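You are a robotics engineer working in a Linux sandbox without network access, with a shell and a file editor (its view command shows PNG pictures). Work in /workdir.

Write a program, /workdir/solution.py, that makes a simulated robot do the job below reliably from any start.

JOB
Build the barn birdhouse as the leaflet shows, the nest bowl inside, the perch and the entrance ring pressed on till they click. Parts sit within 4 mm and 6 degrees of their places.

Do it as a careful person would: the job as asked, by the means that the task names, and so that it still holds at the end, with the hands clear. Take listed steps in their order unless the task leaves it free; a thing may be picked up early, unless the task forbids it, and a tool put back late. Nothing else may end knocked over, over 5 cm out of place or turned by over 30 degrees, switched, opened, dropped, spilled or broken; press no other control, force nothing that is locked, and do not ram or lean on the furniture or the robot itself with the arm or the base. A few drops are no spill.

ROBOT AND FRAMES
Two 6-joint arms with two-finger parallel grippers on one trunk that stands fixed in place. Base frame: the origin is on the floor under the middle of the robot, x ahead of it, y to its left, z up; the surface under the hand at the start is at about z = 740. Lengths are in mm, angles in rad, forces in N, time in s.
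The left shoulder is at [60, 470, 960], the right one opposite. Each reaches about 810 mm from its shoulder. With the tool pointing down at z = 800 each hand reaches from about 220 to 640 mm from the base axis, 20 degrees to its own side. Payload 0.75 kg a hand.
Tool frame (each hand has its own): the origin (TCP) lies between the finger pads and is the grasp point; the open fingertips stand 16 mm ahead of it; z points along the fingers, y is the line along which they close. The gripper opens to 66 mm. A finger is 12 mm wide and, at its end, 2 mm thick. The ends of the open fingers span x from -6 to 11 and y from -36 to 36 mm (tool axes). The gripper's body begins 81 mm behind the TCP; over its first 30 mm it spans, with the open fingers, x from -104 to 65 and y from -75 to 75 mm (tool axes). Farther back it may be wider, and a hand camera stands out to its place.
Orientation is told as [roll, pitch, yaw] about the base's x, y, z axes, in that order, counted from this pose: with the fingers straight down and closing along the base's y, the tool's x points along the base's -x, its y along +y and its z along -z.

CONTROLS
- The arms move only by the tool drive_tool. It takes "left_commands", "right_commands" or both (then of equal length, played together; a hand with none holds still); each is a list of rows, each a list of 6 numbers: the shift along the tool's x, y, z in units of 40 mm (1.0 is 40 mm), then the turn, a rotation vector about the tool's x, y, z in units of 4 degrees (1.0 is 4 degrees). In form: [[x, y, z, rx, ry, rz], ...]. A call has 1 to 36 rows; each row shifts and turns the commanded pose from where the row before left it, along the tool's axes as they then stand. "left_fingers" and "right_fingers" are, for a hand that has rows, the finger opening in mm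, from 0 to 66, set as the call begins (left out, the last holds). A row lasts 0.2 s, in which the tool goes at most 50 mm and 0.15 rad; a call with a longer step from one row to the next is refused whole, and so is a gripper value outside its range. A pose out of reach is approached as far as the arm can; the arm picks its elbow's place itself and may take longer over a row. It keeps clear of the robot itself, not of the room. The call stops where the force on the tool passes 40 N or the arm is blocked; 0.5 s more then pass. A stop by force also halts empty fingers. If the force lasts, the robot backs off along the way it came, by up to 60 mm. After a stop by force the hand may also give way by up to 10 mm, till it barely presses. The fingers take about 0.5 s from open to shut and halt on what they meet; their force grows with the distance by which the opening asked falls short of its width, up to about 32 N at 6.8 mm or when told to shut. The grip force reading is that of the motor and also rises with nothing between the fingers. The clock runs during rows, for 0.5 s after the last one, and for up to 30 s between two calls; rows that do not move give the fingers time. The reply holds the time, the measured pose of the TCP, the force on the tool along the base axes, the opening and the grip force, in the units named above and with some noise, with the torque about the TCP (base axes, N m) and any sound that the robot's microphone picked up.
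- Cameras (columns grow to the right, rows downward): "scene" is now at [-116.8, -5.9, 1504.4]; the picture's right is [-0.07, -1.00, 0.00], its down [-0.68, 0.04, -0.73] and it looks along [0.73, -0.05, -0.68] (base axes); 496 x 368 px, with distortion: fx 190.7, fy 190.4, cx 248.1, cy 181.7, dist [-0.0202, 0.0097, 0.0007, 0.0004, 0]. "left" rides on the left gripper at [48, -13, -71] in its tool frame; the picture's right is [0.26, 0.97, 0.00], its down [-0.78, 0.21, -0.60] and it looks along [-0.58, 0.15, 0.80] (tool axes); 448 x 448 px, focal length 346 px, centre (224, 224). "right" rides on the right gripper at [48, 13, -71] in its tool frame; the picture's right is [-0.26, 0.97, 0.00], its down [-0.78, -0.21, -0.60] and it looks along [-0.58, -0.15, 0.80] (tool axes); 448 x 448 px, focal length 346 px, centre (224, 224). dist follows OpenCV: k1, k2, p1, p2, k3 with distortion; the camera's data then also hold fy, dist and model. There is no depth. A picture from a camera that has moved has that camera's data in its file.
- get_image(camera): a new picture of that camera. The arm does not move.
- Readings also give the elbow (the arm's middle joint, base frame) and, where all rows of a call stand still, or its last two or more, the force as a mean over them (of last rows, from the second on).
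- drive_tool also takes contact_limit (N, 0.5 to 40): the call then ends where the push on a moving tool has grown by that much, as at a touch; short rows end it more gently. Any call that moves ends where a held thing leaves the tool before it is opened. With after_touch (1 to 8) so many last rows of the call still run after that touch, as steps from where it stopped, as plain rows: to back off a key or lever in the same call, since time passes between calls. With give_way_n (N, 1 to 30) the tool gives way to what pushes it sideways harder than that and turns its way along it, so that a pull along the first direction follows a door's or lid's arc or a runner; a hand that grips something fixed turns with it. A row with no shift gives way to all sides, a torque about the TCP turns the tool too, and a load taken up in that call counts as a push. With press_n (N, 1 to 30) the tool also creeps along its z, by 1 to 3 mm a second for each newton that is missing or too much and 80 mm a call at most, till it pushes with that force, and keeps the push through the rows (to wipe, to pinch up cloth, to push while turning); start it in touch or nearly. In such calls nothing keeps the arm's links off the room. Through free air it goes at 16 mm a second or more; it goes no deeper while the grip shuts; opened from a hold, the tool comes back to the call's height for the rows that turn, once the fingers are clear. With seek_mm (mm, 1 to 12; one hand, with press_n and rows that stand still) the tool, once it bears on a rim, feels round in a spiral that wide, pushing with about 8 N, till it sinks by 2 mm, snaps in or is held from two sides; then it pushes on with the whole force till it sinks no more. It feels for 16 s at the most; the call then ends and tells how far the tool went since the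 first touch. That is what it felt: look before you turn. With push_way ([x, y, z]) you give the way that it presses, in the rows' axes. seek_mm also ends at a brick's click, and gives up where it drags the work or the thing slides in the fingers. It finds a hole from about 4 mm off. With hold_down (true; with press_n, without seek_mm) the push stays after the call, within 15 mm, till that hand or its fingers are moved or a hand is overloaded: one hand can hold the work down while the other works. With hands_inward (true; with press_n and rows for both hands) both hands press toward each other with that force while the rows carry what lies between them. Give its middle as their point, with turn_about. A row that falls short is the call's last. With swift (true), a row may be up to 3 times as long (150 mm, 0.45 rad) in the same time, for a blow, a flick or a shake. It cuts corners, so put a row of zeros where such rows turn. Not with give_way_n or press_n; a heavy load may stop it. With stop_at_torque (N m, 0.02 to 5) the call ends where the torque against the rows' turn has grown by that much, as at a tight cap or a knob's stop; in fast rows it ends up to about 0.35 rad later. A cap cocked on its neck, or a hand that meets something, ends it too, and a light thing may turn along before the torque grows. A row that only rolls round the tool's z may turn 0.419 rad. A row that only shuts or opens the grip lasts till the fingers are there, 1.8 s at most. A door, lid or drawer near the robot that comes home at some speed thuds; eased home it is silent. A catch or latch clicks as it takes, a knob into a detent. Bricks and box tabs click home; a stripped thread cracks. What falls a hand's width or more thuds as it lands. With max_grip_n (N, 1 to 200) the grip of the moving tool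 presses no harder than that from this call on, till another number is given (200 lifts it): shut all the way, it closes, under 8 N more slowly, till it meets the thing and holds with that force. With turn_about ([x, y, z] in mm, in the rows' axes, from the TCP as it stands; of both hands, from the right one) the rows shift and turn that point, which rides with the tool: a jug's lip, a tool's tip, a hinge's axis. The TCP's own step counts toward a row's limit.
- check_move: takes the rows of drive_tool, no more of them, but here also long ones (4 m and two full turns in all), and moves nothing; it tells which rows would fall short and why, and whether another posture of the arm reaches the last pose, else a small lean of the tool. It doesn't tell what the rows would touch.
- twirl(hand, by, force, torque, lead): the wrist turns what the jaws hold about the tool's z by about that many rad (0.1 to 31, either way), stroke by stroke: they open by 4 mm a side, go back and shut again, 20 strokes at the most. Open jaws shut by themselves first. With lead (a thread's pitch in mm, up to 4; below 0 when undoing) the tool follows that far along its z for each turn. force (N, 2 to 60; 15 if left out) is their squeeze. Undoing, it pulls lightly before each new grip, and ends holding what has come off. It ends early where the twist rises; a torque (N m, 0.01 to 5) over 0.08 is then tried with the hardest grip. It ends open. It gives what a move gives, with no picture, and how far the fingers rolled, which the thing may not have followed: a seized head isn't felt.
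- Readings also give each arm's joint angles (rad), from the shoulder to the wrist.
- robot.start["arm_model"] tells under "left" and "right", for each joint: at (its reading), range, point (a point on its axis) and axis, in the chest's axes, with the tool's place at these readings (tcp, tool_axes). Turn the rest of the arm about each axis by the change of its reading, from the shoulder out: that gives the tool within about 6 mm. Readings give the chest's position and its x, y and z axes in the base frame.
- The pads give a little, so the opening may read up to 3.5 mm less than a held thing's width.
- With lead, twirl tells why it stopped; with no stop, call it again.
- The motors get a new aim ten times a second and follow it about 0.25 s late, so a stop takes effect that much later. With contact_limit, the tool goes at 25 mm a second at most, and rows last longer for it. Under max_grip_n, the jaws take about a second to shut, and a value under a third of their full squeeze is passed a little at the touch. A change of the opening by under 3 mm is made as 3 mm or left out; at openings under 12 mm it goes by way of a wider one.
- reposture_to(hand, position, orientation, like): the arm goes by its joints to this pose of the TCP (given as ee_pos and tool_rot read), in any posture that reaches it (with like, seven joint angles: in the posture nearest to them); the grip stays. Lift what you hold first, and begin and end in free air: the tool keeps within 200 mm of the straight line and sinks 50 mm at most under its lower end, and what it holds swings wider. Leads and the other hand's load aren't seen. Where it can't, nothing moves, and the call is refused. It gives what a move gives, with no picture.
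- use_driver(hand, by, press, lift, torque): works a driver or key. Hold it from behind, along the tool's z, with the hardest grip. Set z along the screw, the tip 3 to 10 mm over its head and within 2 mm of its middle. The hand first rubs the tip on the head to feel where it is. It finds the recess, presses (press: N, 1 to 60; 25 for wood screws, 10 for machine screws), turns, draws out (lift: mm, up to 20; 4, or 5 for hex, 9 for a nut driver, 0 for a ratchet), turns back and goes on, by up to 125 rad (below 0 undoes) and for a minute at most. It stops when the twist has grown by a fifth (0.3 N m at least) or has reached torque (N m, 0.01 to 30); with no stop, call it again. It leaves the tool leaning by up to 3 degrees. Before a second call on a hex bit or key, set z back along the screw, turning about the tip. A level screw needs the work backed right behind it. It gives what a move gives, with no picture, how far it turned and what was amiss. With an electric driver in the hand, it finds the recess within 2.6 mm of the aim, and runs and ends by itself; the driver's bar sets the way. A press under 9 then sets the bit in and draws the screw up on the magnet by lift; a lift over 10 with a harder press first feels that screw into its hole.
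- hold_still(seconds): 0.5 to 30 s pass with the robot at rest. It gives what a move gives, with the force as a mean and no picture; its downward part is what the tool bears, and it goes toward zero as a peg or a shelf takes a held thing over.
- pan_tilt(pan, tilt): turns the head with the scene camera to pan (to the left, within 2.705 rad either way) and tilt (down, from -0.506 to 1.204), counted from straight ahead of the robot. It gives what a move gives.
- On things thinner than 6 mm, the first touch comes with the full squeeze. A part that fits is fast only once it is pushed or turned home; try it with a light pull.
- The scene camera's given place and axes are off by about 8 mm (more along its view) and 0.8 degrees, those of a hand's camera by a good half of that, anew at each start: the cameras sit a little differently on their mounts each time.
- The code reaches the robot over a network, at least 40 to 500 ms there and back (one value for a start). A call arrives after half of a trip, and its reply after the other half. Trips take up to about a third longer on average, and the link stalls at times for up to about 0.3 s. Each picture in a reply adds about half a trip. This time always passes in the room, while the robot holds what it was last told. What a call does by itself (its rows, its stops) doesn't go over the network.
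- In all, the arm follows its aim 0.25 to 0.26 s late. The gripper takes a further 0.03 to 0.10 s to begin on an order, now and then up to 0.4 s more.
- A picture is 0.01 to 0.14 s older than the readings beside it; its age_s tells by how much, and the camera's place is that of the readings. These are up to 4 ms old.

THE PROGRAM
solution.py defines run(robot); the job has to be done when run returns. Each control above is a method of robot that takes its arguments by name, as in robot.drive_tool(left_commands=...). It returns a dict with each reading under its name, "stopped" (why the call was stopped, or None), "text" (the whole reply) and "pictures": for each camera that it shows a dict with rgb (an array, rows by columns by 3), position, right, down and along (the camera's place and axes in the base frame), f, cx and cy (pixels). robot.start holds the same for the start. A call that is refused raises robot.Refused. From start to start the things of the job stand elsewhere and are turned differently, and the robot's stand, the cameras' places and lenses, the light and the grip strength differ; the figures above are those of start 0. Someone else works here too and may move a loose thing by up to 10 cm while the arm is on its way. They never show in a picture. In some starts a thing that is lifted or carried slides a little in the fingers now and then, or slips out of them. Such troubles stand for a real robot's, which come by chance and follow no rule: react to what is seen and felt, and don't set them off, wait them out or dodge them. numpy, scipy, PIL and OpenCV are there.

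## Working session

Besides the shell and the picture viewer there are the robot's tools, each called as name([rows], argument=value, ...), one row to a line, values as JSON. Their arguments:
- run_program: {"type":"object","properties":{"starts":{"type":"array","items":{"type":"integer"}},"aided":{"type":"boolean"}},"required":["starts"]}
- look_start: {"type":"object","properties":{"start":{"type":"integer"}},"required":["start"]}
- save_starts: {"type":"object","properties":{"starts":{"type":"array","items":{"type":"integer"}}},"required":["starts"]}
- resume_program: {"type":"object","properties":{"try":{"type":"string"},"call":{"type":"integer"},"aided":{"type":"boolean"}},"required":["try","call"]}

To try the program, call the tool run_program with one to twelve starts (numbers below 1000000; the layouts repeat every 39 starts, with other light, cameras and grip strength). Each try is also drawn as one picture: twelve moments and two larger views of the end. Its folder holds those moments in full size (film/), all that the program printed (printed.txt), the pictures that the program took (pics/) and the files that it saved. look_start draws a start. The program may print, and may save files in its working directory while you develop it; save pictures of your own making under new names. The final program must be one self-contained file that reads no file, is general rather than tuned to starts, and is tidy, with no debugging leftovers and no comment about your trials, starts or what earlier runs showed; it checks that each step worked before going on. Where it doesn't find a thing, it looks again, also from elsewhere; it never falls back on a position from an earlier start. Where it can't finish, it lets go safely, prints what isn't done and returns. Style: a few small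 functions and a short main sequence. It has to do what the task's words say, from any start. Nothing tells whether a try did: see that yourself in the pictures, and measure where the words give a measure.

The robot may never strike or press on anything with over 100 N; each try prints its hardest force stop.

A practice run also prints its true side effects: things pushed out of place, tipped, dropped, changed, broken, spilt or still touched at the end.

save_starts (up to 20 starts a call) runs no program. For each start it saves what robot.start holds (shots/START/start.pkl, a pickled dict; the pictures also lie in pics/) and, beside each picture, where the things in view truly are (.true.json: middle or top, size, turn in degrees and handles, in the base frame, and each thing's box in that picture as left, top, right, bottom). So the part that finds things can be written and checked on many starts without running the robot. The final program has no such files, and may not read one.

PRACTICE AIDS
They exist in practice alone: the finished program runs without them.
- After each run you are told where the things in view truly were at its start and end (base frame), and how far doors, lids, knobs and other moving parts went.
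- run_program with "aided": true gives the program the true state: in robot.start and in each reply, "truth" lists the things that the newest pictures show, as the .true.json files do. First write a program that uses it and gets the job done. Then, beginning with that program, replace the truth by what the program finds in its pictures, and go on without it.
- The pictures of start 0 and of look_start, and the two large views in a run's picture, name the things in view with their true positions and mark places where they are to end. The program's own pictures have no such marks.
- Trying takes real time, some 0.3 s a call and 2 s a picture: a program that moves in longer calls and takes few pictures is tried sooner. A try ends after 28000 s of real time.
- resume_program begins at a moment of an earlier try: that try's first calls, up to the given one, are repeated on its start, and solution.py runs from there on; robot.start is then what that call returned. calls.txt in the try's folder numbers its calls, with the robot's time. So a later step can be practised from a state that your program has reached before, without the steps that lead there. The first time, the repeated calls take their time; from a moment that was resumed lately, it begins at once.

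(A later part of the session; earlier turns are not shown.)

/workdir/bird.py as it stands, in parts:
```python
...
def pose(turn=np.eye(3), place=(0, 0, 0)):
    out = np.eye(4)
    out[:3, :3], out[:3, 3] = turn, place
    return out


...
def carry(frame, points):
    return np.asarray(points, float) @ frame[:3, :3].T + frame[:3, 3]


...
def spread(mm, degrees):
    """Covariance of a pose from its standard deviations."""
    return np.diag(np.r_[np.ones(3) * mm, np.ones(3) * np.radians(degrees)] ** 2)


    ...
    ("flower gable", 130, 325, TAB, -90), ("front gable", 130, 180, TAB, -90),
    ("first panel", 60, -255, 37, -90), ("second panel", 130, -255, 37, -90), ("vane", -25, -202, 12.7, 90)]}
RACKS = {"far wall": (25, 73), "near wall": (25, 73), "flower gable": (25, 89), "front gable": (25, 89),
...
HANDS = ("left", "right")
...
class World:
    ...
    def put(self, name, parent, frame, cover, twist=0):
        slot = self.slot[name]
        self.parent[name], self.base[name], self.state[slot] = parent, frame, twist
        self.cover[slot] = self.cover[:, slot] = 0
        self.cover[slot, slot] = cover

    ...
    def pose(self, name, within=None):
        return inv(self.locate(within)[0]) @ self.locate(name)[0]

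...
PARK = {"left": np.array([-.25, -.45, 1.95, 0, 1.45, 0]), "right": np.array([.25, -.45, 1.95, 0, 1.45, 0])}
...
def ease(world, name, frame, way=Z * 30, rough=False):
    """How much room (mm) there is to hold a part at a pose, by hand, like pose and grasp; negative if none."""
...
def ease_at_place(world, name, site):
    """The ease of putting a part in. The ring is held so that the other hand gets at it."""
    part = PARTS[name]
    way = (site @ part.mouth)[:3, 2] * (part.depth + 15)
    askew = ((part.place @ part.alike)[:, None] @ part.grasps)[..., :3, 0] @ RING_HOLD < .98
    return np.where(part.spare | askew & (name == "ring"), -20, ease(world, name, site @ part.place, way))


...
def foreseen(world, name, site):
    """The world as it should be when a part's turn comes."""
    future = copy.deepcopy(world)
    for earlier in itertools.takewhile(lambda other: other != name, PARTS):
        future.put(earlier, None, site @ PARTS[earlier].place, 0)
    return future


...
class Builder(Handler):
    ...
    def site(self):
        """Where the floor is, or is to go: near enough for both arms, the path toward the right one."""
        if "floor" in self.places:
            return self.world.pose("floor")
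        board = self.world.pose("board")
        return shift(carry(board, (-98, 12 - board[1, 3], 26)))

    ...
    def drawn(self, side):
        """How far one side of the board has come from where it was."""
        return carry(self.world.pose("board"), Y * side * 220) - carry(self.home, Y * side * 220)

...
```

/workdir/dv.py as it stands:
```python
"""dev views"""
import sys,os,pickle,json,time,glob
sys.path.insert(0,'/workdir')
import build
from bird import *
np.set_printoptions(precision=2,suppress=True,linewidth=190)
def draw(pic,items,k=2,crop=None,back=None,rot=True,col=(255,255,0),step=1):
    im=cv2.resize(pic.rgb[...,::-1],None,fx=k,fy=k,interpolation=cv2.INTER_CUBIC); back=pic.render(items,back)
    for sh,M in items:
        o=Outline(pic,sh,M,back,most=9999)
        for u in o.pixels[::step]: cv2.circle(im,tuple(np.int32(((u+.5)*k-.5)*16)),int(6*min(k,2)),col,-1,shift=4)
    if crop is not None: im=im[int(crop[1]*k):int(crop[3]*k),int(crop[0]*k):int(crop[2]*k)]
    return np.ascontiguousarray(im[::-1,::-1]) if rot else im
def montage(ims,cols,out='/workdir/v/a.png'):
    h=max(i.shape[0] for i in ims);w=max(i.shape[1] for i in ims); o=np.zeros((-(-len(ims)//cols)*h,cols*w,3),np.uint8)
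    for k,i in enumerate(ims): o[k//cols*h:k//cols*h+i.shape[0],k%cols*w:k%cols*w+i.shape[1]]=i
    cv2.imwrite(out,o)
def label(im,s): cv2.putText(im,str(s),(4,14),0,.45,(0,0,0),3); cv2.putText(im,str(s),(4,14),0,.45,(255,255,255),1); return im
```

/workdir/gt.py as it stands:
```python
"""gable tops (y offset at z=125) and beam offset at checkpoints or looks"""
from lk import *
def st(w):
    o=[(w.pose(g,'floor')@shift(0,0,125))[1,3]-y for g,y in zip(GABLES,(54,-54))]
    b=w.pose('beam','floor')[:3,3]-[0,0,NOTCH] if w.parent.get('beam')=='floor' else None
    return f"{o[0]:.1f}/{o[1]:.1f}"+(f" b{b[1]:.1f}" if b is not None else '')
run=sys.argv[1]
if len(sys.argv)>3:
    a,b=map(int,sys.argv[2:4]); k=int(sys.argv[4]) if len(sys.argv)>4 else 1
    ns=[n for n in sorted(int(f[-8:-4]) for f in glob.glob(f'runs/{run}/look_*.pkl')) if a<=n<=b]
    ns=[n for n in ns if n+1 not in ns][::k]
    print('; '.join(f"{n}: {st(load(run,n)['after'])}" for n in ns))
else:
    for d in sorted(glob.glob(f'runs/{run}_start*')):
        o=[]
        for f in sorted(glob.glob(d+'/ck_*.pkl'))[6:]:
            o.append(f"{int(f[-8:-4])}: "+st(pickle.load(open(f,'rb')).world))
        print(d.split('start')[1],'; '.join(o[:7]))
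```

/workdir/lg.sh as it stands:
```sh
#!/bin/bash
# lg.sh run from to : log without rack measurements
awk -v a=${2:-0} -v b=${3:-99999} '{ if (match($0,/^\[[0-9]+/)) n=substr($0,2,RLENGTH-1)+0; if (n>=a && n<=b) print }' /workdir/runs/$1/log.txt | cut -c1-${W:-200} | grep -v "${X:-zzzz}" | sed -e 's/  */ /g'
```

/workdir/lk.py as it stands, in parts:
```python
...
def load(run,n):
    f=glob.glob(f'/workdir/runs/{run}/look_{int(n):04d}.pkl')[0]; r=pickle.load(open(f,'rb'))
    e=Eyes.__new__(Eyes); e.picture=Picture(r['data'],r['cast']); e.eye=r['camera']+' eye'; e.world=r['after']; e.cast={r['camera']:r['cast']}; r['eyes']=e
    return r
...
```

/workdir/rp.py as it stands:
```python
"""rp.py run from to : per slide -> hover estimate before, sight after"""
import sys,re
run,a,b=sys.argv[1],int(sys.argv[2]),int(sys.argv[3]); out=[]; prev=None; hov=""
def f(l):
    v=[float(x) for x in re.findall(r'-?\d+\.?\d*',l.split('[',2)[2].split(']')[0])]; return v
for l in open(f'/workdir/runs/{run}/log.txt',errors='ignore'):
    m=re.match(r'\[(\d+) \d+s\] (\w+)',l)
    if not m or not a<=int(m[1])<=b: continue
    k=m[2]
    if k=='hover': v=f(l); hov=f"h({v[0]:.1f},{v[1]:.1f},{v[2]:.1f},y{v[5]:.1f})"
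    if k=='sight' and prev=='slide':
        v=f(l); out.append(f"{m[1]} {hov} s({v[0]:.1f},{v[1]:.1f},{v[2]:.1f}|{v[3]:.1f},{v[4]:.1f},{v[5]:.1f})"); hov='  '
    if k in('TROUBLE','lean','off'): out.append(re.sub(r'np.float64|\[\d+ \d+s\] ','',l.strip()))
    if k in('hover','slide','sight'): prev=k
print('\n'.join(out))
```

View /workdir/v/a.png

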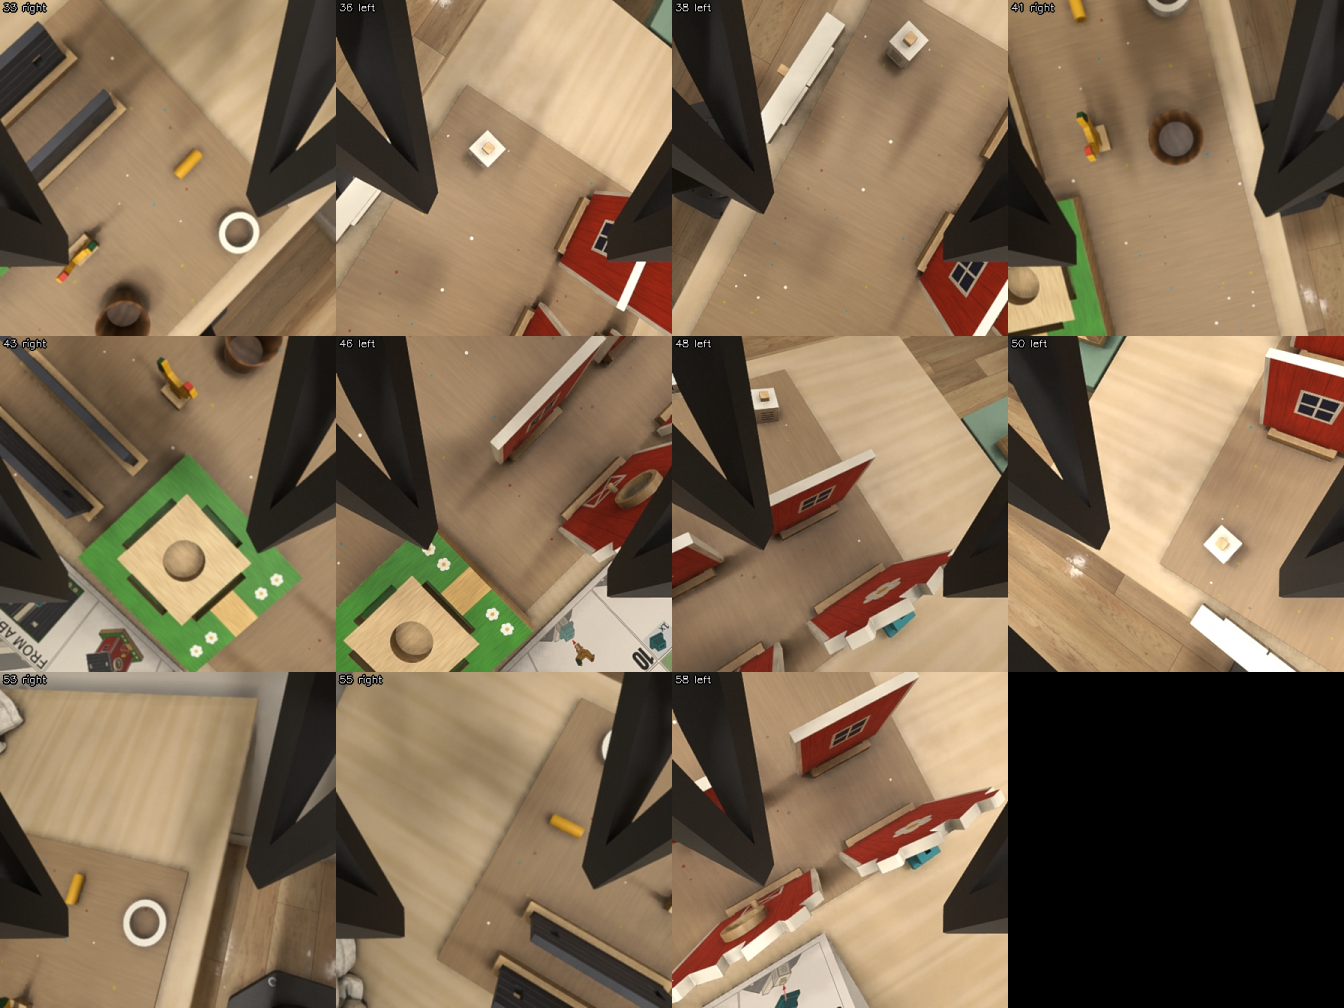

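```bash
cd /workdir && python gt.py 032_start132 376 430 1; python - <<'EOF'
from lk import *
for d in sorted(glob.glob('runs/032_start*')):
    o=[]
    L=open(d+'/log.txt',errors='ignore').read().split('\n')
    import re
    for l in L:
        m=re.match(r'\[(\d+) \d+s\] clinch (\w+) \[(.*?)\] (\S+) (.*)',l)
        if m: 
            n=int(m[1]); k=max(int(f[-8:-4]) for f in glob.glob(d+'/look_*.pkl') if int(f[-8:-4])<n); w=pickle.load(open(d+f'/look_{k:04d}.pkl','rb'))['after']
            e=carry(w.pose('perch','floor'),[[0,0,18],[0,0,-18]]); g=carry(w.pose('front gable','floor'),Z*125)[1]+54
            o.append(f"{m[2][0]}{m[4]}{'S' if 'snap' in m[5] else '-'}"+(f"(end {e[0,0]:.1f},{e[0,1]+94:.1f},{e[0,2]-PEG:.1f} g{g:.1f})" if float(m[4])>30 and m[2]=='right' else ''))
    print(d[-3:],' '.join(o))
EOF
```

```text
380: -1.7/-0.9; 384: -1.3/-0.7; 390: -1.1/-0.3; 393: -1.0/0.3; 397: -0.9/-0.3; 401: -0.9/-0.1; 410: -0.9/-0.0; 412: -0.9/-6.2; 419: -0.9/-6.1; 421: -0.9/-0.0; 428: -0.9/0.2; 430: -0.9/-0.1
125 r43.0S(end 0.7,-1.6,-2.5 g-0.0) l19.3S
126 r42.9S(end 0.7,-1.8,-2.8 g-0.2) l19.8- l19.4S
130 r43.0S(end 0.5,-2.0,-1.8 g0.3) l19.3S
131 r42.9S(end 0.1,-1.5,-2.4 g0.6) l19.2S
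132 r33.7-(end 0.1,-1.6,-2.0 g-0.1) r34.1-(end -0.0,-3.2,-3.9 g-6.2) r34.5-(end -1.0,-1.1,-1.1 g-0.0) r34.1-(end -0.7,-2.0,-2.2 g-0.1)
136 r42.9S(end 0.4,-2.2,-2.8 g0.5) l19.4S
138 r42.9S(end -0.2,-1.4,-2.6 g0.4) l19.2S
139 r43.0S(end 0.3,-1.7,-2.6 g-0.2) l19.4- l19.6- l19.6- l19.4S
146 r42.8S(end 0.5,-2.4,-2.6 g-0.6) l19.0S
149 r43.1S(end -0.3,-2.6,-2.2 g-0.9) l19.3S
153 r43.0S(end 1.0,-1.6,-2.3 g-0.0) l19.3S
155 r43.0S(end -0.1,-1.6,-2.5 g0.1) l40.8- l19.2S
```

```bash
cd /workdir && grep -a -E "TROUBLE|checkpoint|plan |relay|board|haul" runs/032_start149/log.txt | grep -a -v haul | cut -c1-130 | sed 's/np.float64//g' | tail -48
```

```text
[4 10s] spot score board 0.67
[4 10s]     s spot board: [ 561. -130.  746.] yaw 1 (0.3s)
[49 195s] == checkpoint survey
[49 195s] plan floor right 10.4 z [ 0.    0.5  -0.87]
[49 195s] relay beam left 11.124027972073026 [489.2  147.39 749.83]
[68 235s] plan floor right 10.4 z [ 0.    0.5  -0.87]
[91 280s] == checkpoint floor
[91 280s] plan bowl right 10.5 z [ 0.11 -0.61 -0.79]
[119 336s] == checkpoint bowl
[119 336s] plan far wall left 9.7 z [ 0.77 -0.   -0.64]
[156 406s] == checkpoint far wall
[156 406s] plan near wall left 7.1 z [ 0.77 -0.   -0.64]
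[192 473s] == checkpoint near wall
[192 473s] plan flower gable right -16.6 z [-0.64  0.   -0.77]
[192 473s] relay hat left 11.796532204224853 [406.25 222.52 745.68]
[211 512s] plan flower gable right -16.6 z [-0.64  0.   -0.77]
[220 533s] board moved [-47.22   2.89   0.  ] 5.42358254129021
[224 542s] board [ 522.77 -124.84  743.52    0.22    0.42    3.75]
[224 542s] plan flower gable left 7.7 z [ 0.64 -0.   -0.77]
[264 623s] == checkpoint flower gable
[264 623s] plan front gable left -4.5 z [ 0.87 -0.   -0.5 ]
[273 653s] board moved [-24.37   2.74   0.  ] 2.8023219678636395
[277 662s] board [ 510.35 -122.45  743.35    0.26    0.41    5.55]
[277 662s] plan front gable left 0.6 z [ 0.77 -0.   -0.64]
[285 681s] board moved [-26.57   2.65   0.  ] 3.0443010662906045
[289 690s] board [ 497.93 -119.07  743.2     0.28    0.44    7.77]
[289 690s] plan front gable left 7.1 z [ 0.64 -0.   -0.77]
[336 785s] == checkpoint front gable
[339 801s] plan perch right 11.1 z [ 0.76 -0.2  -0.62]
[453 1008s] TROUBLE the perch does not go in
[561 1193s] TROUBLE the perch does not go in
[662 1365s] TROUBLE the perch is not where it was
[686 1456s] plan perch right 3.2 z [ 0.87  0.   -0.5 ]
[762 1607s] == checkpoint perch
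[762 1607s] plan ring right 9.9 z [ 0.3  -0.17 -0.94]
[800 1688s] == checkpoint ring
[800 1688s] plan beam left 9.4 z [-0.   -0.71 -0.71]
[832 1773s] == checkpoint beam
[832 1773s] plan first panel right 0.0 z [-0.64  0.   -0.77]
[832 1773s] TROUBLE the first panel is out of reach
[832 1773s] plan first panel right 0.0 z [-0.64  0.   -0.77]
[832 1773s] TROUBLE the first panel is out of reach
[832 1773s] plan first panel right 0.0 z [-0.64  0.   -0.77]
[832 1773s] TROUBLE the first panel is out of reach
[832 1773s] plan first panel right 0.0 z [-0.64  0.   -0.77]
[832 1773s] TROUBLE the first panel is out of reach
    b.mount(name); checkpoint(b,name)
```

```bash
cd /workdir && cat > t18.py <<'EOF'
from lk import *
import bird
bird.log=lambda *a: None
b=pickle.load(open('runs/032_start149/ck_0832.pkl','rb')); w=b.world
for h in HANDS: w.read[h]=PARK[h]
def rep(tag):
  for name in ('first panel','second panel'):
    fut=foreseen(w,name,b.site()); p=ease(fut,name,fut.pose(name)); q=ease_at_place(fut,name,b.site())
    print(tag,name,'pick r',p[1].max(0).round(0),'\n place r',q[1].max(0).round(0),'left',p[0].max().round(),q[0].max().round())
rep('now'); print(b.drawn(1),b.drawn(-1))
w.put('board',None,b.home,spread(1,1)); rep('home')
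EOF
python t18.py; python rp.py 032_start149 340 480 | cut -c1-90 | head -24
```

```text
now first panel pick r [  6.   0.  -8. -17. -17. -17. -17.   7.   1.  -8. -17. -17. -17. -17.] 
 place r [-4. -2.  3.  9.  9.  9. 10.  0.  0.  4. 10. 10. 11. 11.] left -16.0 10.0
now second panel pick r [-17. -17. -17. -17. -17. -17. -17. -17. -17. -17. -17. -17. -17. -17.] 
 place r [-6. -2.  3.  9.  8.  9.  9.  0.  1.  4. 10. 10. 10. 10.] left -16.0 10.0
[-81.78   6.35  -0.73] [-23.55  10.49  -1.02]
home first panel pick r [  8.   5.  -1.  -7. -17. -17. -17.   7.   3.  -1.  -8. -17. -17. -17.] 
 place r [ -4. -11.   3.   9.   9.   9.  10.   0.  -9.   4.   9.  10.  11.  11.] left -16.0 11.0
home second panel pick r [-17. -17. -17. -17. -17. -17. -17. -17. -17. -17. -17. -17. -17. -17.] 
 place r [-16.  -3.   3.   9.   8.   8.   9. -16.   1.   3.   9.  10.  10.  10.] left -16.0 10.0
363 h(0.1,-0.1,2.3,y0.7) s(-0.1,-0.6,0.7|0.0,-1.8,2.1)
371 h(-0.0,0.5,1.7,y0.4) s(2.3,-1.3,0.5|-0.4,-1.2,1.6)
380 h(-0.1,0.5,2.7,y0.5) s(1.1,0.1,0.7|1.3,-1.6,2.0)
389 h(-0.1,-0.8,2.1,y0.8) s(1.2,-1.7,0.3|1.8,-1.0,2.0)
392    s(0.5,-1.2,0.5|4.3,0.8,0.8)
401 h(0.7,-0.2,2.1,y0.3) s(1.3,-0.1,1.0|4.5,0.5,0.8)
404    s(0.6,-0.4,0.5|6.2,0.9,0.4)
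416 h(-0.9,-0.3,2.0,y0.6) s(-0.6,-0.1,0.6|1.8,-0.3,1.6)
419    s(2.5,0.6,0.8|2.1,0.5,-0.4)
428 h(-0.1,1.6,1.4,y0.8) s(0.7,2.1,0.5|1.8,-0.7,1.9)
431    s(1.6,1.3,0.5|2.8,0.3,0.8)
434    s(1.9,1.9,0.6|3.2,0.0,0.9)
445 h(-0.3,-1.5,2.8,y0.2) s(-0.2,-1.9,0.5|2.3,-0.8,1.5)
448    s(0.4,-0.6,0.4|2.5,-0.0,0.4)
451    s(2.4,-0.2,0.4|2.9,-0.4,0.1)
TROUBLE the perch does not go in
468 h(-0.3,0.1,1.4,y1.0) s(0.2,-0.8,0.9|3.5,-0.8,1.1)
```

```bash
cd /workdir && for d in runs/032_start* runs/030_start*; do echo -n "${d: -3}: "; grep -a "\] orient" $d/log.txt | awk '{printf "%s %s t%.2f %.2f; ", substr($1,2), $4, $5, $6-$7}'; echo; done; grep -a "orient perch" runs/032_start149/log.txt; python lk.py 032_start149 339@perch 339@perch! 362@perch! 363@perch! c=4
```

```text
125: 266 perch t-0.91 -0.04; 615 hat t0.97 -1.67; 
126: 320 perch t-0.80 -1.30; 571 hat t0.97 -1.02; 
130: 282 perch t-0.79 -0.78; 542 hat t0.97 -0.90; 
131: 298 perch t-0.79 -0.75; 676 hat t0.96 -1.44; 
132: 346 perch t-0.80 -1.34; 
136: 253 perch t-0.80 -0.98; 527 hat t0.96 -0.89; 
138: 400 perch t-0.92 -1.32; 683 hat t0.97 -1.55; 
139: 333 perch t-0.79 -0.03; 658 hat t0.97 -0.98; 
146: 316 perch t-0.79 -0.93; 639 hat t0.97 -1.30; 
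149: 339 perch t-0.74 -0.28; 686 perch t-0.78 -0.07; 
153: 410 perch t-0.90 -1.07; 665 hat t0.96 -1.29; 
155: 325 perch t0.91 -0.02; 631 hat t0.97 -1.72; 
103: 246 perch t-0.47 -0.28; 275 perch t-0.89 -1.01; 294 perch t-0.76 -0.56; 
108: 
111: 292 perch t-0.79 -0.58; 
t78: 260 perch t-0.80 -0.43; 550 hat t0.96 -0.95; 
t80: 271 perch t-0.79 -0.63; 689 hat t0.97 -1.56; 
t83: 367 perch t-0.79 -0.57; 781 hat t0.97 -1.14; 
t84: 270 perch t-0.72 -0.62; 560 hat t0.96 -0.95; 
t86: 271 perch t-0.80 -1.00; 
t88: 330 perch t-0.76 -1.15; 
t92: 318 perch t-0.79 -0.60; 
t98: 275 perch t-0.76 -0.03; 648 hat t0.97 -1.09; 
t99: 339 perch t-0.90 -1.19; 623 hat t0.97 -1.24; 
[339 801s] orient perch -0.7355909845679642 3.5654917 3.848347
[686 1456s] orient perch -0.7839447072930913 3.9194512 3.9857805
```

View /workdir/v/a.png

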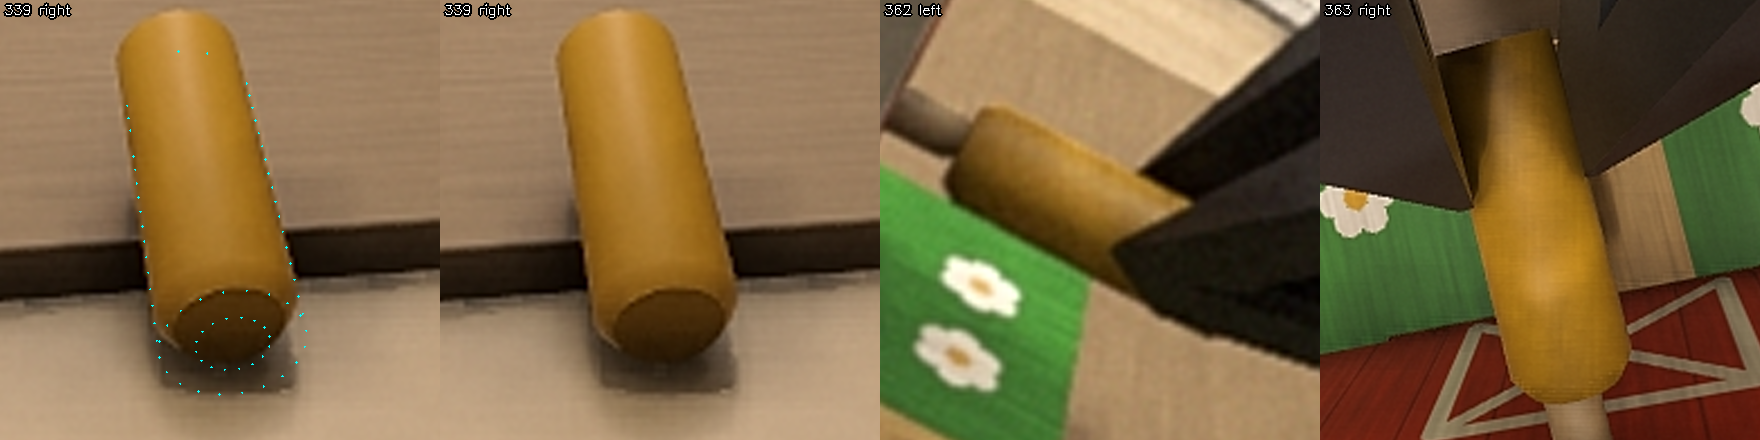

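```bash
cd /workdir && grep -a -n -E "TROUBLE|checkpoint cupola" runs/032_start153/log.txt | tail -7 | cut -c1-100; X=zzz ./lg.sh 032_start153 680 700 | cut -c1-140 | head -40
```

```text
209:[160 449s] TROUBLE the bowl sticks
1142:[627 1420s] TROUBLE the cupola is not where it was
1268:[662 1484s] == checkpoint cupola
1327:[683 1534s] TROUBLE the floor is not where it was
1390:[695 1566s] TROUBLE the floor is not where it was
1453:[707 1598s] TROUBLE the floor is not where it was
1516:[719 1630s] TROUBLE the floor is not where it was
[680 1529s] settle 1 [ 0.97 -0.7 -0.33 -0.08 -0.5 -0.03] -2.8
[680 1529s] hover [ 0.97 -0.7 5.67 -0.08 -0.5 -0.03] -5.7
[680 1529s] hampered? 1.3 10.3 0.7
[681 1529s] l floor: NO q0.00 f0.00 n0 s0.0 d0.0/0.0
[681 1529s] l cupola: NO q0.26 f0.45 n121 s1.0 d0.8/0.5
[681 1529s] l far wall: NO q0.00 f0.00 n0 s0.0 d0.0/0.0
[681 1529s] l front gable: ok q0.56 f0.54 n48 s0.2 d0.1/0.1
[681 1529s] l perch: NO q0.00 f0.00 n0 s0.0 d0.0/0.0
[681 1529s] l ring: NO q0.00 f0.00 n0 s0.0 d0.0/0.0
[681 1529s] l beam: ok q0.84 f0.67 n154 s0.6 d0.4/0.1
[681 1529s] l first panel: ok q0.79 f0.84 n189 s0.5 d0.3/0.1
[681 1529s] l second panel: ok q0.45 f0.90 n272 s1.1 d0.5/0.1
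[681 1529s] l hat: ok q0.63 f0.62 n207 s1.6 d0.3/0.2
[682 1529s] r floor: NO q0.00 f0.00 n0 s0.0 d0.0/0.0
[682 1529s] r cupola: NO q0.00 f0.00 n0 s0.0 d0.0/0.0
[682 1529s] r far wall: NO q0.00 f0.00 n0 s0.0 d0.0/0.0
[682 1529s] r near wall: NO q0.00 f0.00 n0 s0.0 d0.0/0.0
[682 1529s] r flower gable: ok q0.76 f0.61 n94 s1.1 d0.5/0.3
[682 1529s] r front gable: NO q0.19 f0.36 n50 s1.0 d0.2/0.2
[682 1529s] r perch: NO q0.00 f0.00 n1 s0.0 d0.0/0.0
[682 1529s] r ring: NO q0.00 f0.00 n3 s0.0 d0.0/0.0
[682 1529s] r beam: ok q0.59 f0.79 n197 s3.0 d0.8/0.3
[682 1529s] r first panel: ok q0.67 f0.84 n211 s2.9 d0.5/0.1
[682 1529s] r second panel: ok q0.73 f0.83 n226 s1.1 d0.4/0.1
[682 1529s] r hat: ok q0.48 f0.70 n136 s2.9 d0.5/0.4
[682 1529s] sight [ 1.54 -0.9 5.56 -0.43 -0.35 -0.1 ] -5.6
[683 1534s] TROUBLE the floor is not where it was
[686 1543s] l floor: ok q0.55 f0.43 n227 s1.9 d0.7/0.1
[686 1543s] l floor: ok q0.56 f0.43 n227 s1.1 d0.1/0.1
[686 1543s] l bowl: NO q0.00 f0.00 n0 s0.0 d0.0/0.0
[686 1543s] l far wall: NO q0.00 f0.00 n0 s0.0 d0.0/0.0
[686 1543s] l near wall: NO q0.24 f0.38 n112 s1.4 d0.5/0.6
[686 1543s] l flower gable: ok q0.34 f0.76 n228 s0.9 d0.3/0.2
[686 1543s] l front gable: ok q0.56 f0.45 n44 s2.1 d0.4/0.1
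[686 1543s] l perch: NO q0.00 f0.00 n0 s0.0 d0.0/0.0
[686 1543s] l ring: NO q0.00 f0.00 n0 s0.0 d0.0/0.0
[686 1543s] l beam: ok q0.60 f0.48 n74 s0.9 d0.1/0.2
[686 1543s] l first panel: ok q0.71 f0.61 n159 s1.4 d0.2/0.1
[686 1543s] l second panel: ok q0.71 f0.89 n231 s2.3 d0.3/0.1
[686 1543s] board [ 443.19 -220. 745.25 -0.16 0.04 2.9 ]
```

```bash
cd /workdir && python lk.py 032_start153 677@cupola 681@cupola 681@cupola! 681 c=4; grep -a "l cupola" runs/032_start153/log.txt | tail -8 | cut -c1-80
```

```text
[677 1522s]     l cupola: ok q0.42 f0.54 n160 s2.3 d2.1/0.7
[681 1529s]     l cupola: NO q0.26 f0.45 n121 s1.0 d0.8/0.5
[689 1554s]     l cupola: ok q0.37 f0.45 n161 s1.9 d1.5/0.7
[693 1560s]     l cupola: NO q0.24 f0.37 n121 s1.0 d0.8/0.4
[701 1586s]     l cupola: ok q0.36 f0.45 n162 s1.5 d1.4/0.5
[705 1593s]     l cupola: NO q0.24 f0.36 n121 s1.4 d1.1/0.5
[713 1619s]     l cupola: ok q0.36 f0.43 n163 s1.3 d1.3/0.2
[717 1626s]     l cupola: NO q0.25 f0.37 n121 s1.3 d1.0/0.6
```

View /workdir/v/a.png

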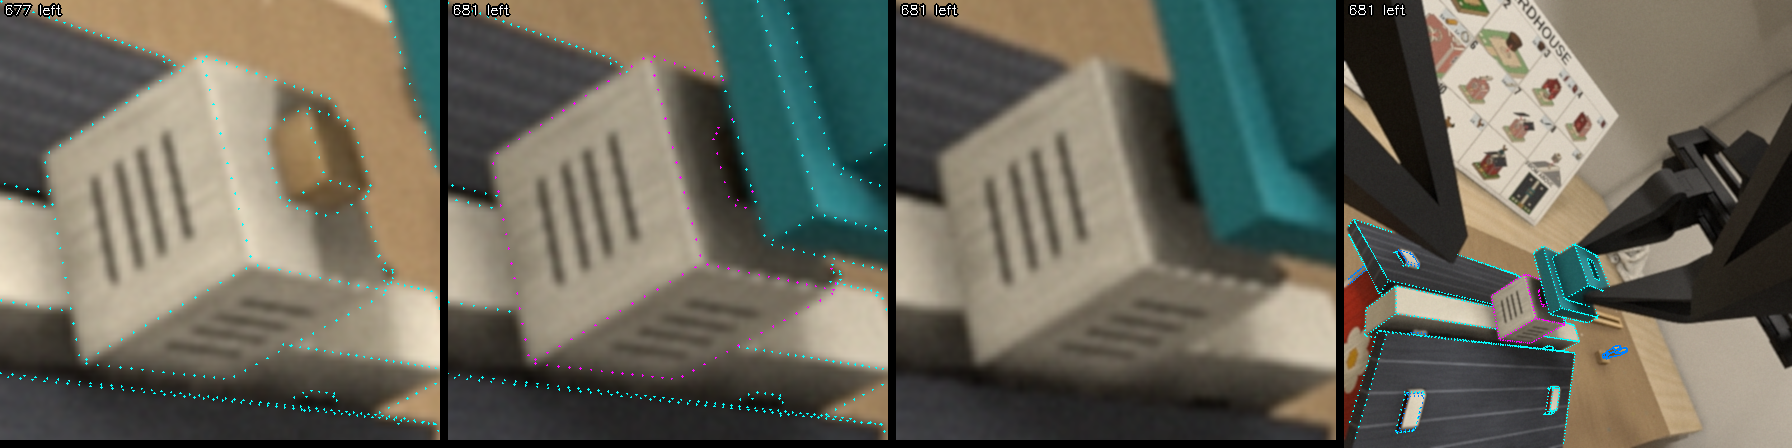

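```bash
cd /workdir && for s in 131 138 139 153; do echo "== $s"; grep -a -B5 -E "TROUBLE" runs/032_start$s/log.txt | grep -a -v -E "NO q0.00|settle|^--" | cut -c1-125 | head -$([ $s = 153 ] && echo 12 || echo 17); done
```

```text
== 131
[392 889s]     l beam: ok q0.84 f0.86 n304 s2.1 d0.5/0.7
[394 891s]     l beam: ok q0.72 f0.77 n237 s1.7 d0.4/0.4
[398 898s] gripped beam 0.0 [-0.37  0.47 -0.19  0.33 -0.69 -0.11]
[400 901s] TROUBLE the fingers missed the beam
[400 901s] plan beam left -0.0 z [ 0.  0. -1.]
[400 901s] relay beam left 11.841310076144929 [372.3  259.63 750.05]
[402 915s]     l beam: NO q0.39 f0.72 n240 s7.2 d14.2/6.9 x1
[402 915s] TROUBLE the beam is not where it was
[715 1524s]     l beam: ok q0.51 f0.48 n78 s3.0 d0.6/0.3
[715 1524s]     l first panel: ok q0.89 f0.88 n276 s2.8 d0.8/0.1
[715 1524s]     l second panel: ok q0.86 f0.90 n65 s1.8 d0.3/0.1
[715 1524s]     l hat: ok q0.64 f0.74 n135 s1.7 d0.3/0.0
[715 1524s] sight [ 3.03  0.6   1.02 -1.29 -3.14  0.59] 0
[716 1530s] TROUBLE the hat sticks
== 138
[51 200s] relay beam left 11.27076698408144 [422.37 155.44 753.17]
[53 211s]     l beam: ok q0.86 f0.85 n292 s1.7 d0.6/0.5
[55 214s]     l beam: ok q0.54 f0.73 n226 s1.0 d0.5/0.2
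[58 220s] gripped beam 0.0 [-0.13 -0.22  0.29  0.08 -0.2   0.3 ]
[60 224s] TROUBLE the fingers missed the beam
[636 1502s] sight [ -1.61  -0.29 -10.71   0.11   0.46   0.16] 10.6
[636 1502s] off second panel 1.3 0.5
[636 1502s] == checkpoint second panel
[636 1502s] plan cupola left 9.7 z [-0.   -0.34 -0.94]
[639 1518s]     l cupola: NO q0.05 f0.18 n94 s1.4 d1.8/2.6 x1
[639 1518s] TROUBLE the cupola is not where it was
== 139
[67 211s] gripped floor 26.8 [-0.88 -0.74 -0.07 -0.02 -0.08 -0.21]
[68 212s] skid [ 0.54  1.01  1.17  0.28  0.38 -0.42]
[70 215s]     r floor: ok q0.50 f0.46 n327 s3.8 d3.6/0.4
[70 215s] in hand floor 26.8 [ 0.76  3.29  0.29  0.11 -0.17  0.13]
[71 218s]   !! drive_tool stopped in row 4 (right hand): the held thing left the tool; the commanded pose is now the measured
[73 233s] TROUBLE the floor is not where it was
[448 1001s]     l front gable: ok q0.58 f0.57 n192 s2.2 d0.9/0.5
[453 1010s] clinch left [ 0.57  0.   -0.82] 19.6  26.6 [-1.39  0.48 -1.19  0.44 -0.22 -0.29]
[456 1016s] TROUBLE the ring did not click
== 153
[157 439s] sight [ 3.97  6.03  0.64  1.96 -1.59  0.18] 0
[158 446s] slide [ 2.91  7.03 -1.2   2.18 -1.24  0.18] 0
[159 446s]     r floor: ok q0.67 f0.71 n271 s0.5 d0.3/0.0
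[159 446s]     r bowl: ok q0.79 f0.69 n140 s1.9 d2.1/1.2
[159 446s] sight [ 1.56  6.6   0.51  1.98 -0.19  0.18] 0
[160 449s] TROUBLE the bowl sticks
[624 1404s] sight [ -1.49  -0.02 -11.47  -0.7    0.24  -0.28] 10.9
[624 1404s] off second panel 0.8 0.8
[624 1404s] == checkpoint second panel
[624 1404s] plan cupola left 10.6 z [-0.5   0.   -0.87]
[627 1420s]     l cupola: NO q0.06 f0.21 n105 s1.2 d1.4/2.3 x1
[627 1420s] TROUBLE the cupola is not where it was
```

```bash
cd /workdir && cat > tries.py <<'EOF'
"""hovers (entry attempts) and slides per part"""
import sys,re,glob
for d in sorted(glob.glob(f'/workdir/runs/{sys.argv[1]}_start*')):
    o=[]; h=s=0; ex=''
    for l in open(d+'/log.txt',errors='ignore'):
        m=re.match(r'\[(\d+) \d+s\] (\S+) ?(.*)',l)
        if not m: continue
        if m[2]=='hover': h+=1
        if m[2]=='slide': s+=1
        if m[2]=='splay': ex+=f' splay{float(m[3]):.1f}'
        if m[2]=='hampered?' and float(m[3].split()[0])>4: ex+=' slid'+m[3].replace(' ','/')
        if m[2]=='==':
            n=m[3][11:]
            if h: o.append(f"{n[:2]+n.split()[-1][0]*(' ' in n)}{h-1}/{s}{ex}")
            h=s=0; ex=''
    print(d[-3:],' '.join(o))
EOF
python tries.py 032
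```

```text
125 bo1/2 faw1/2 slid4.6/38.4/0.5 new1/2 flg1/2 frg1/3 pe2/3 ri1/2 be1/2 splay4.4 fip4/6 sep1/6 cu4/6 ha1/2 va1/2
126 bo1/3 faw1/3 new1/2 flg2/3 frg1/2 pe1/2 ri1/1 be1/1 splay1.2 fip1/2 sep2/4 cu1/2 ha1/2 va1/3
130 bo1/2 faw1/2 new1/2 flg1/3 frg2/4 pe3/4 ri1/1 be1/1 splay0.2 fip1/2 sep1/2 cu2/4 ha3/4 va1/2
131 bo1/3 faw1/2 new1/3 flg1/2 frg2/4 pe2/3 ri1/1 be1/1 splay1.5 fip1/2 sep8/16 cu1/3 ha6/11 va2/3
132 bo1/3 faw1/2 new1/2 flg5/8 frg4/6
136 bo1/2 faw1/2 new1/3 flg1/2 frg1/2 slid7.2/8.3/0.45 pe1/2 ri1/1 be1/1 slid6.3/39.1/0.61 splay1.4 fip1/2 sep3/4 cu1/2 slid7.4/12.1/0.67 ha1/2 va1/2
138 bo1/3 faw1/2 new1/2 flg1/2 frg5/8 pe2/3 ri1/1 be1/2 splay1.1 fip1/2 sep2/3 cu2/3 ha1/2 va2/3
139 bo1/6 slid10.3/14.9/0.38 faw1/3 slid4.5/35.9/0.45 new1/2 slid13.4/59.1/0.36 flg1/3 frg1/3 pe4/6 ri3/2 be1/2 splay0.9 fip1/2 sep3/4 cu1/2 ha1/1 va1/2
146 bo1/2 faw1/2 new1/3 flg4/6 frg1/2 pe4/5 ri1/1 be1/1 slid7.1/24.9/0.39 splay1.6 fip5/8 sep2/3 cu1/2 ha1/2 va1/2
149 bo1/2 faw1/2 new1/3 flg2/3 frg2/3 pe30/46 ri1/1 be1/1 splay0.7
153 bo3/10 faw1/4 new1/3 flg4/5 frg1/2 pe3/4 ri1/1 be1/1 splay0.3 fip1/2 sep1/2 cu1/2
155 bo1/2 faw1/2 new1/3 slid4.6/44.7/0.38 flg3/4 frg1/3 pe1/2 ri1/2 be1/1 splay2.0 fip1/2 sep5/7 cu1/3 ha1/3 va1/3
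```

```bash
cd /workdir && ls && wc -l src/*.py
```

```text
__pycache__
an13.py
an22.py
an25.py
an25b.py
bird.py
build.py
dev.py
devrun.py
dv.py
e1.py
e2.py
e3.py
ed.py
ev.sh
final.py
final_solution.py
gb.py
gt.py
kin.py
ld.py
lg.sh
lk.py
mem.sh
p0.txt
p1.txt
pics
plan39.py
pushes.py
refit.py
ro.sh
rp.py
runs
shapes0.py
shots
sl.py
solution.py
src
src_c5
src_c6
src_c7
src_c8
st.py
start0
t1.py
t10.py
t11.py
t12.py
t13.py
t14.py
t15.py
t16.py
t17.py
t18.py
t2.py
t3.py
t4.py
t5.py
t6.py
t7.py
t8.py
t9.py
tab.py
tab2.py
tr.py
tries.py
tune.py
up.py
v
vis0.py
whole.py
    86 src/s1_geometry.py
   233 src/s2_shapes.py
   227 src/s3_vision.py
    73 src/s4_kinematics.py
   148 src/s5_world.py
   214 src/s6_arm.py
   181 src/s7_eyes.py
   269 src/s8_plan.py
   125 src/s9_scout.py
   558 src/sa_build.py
    15 src/sb_main.py
  2129 total
```

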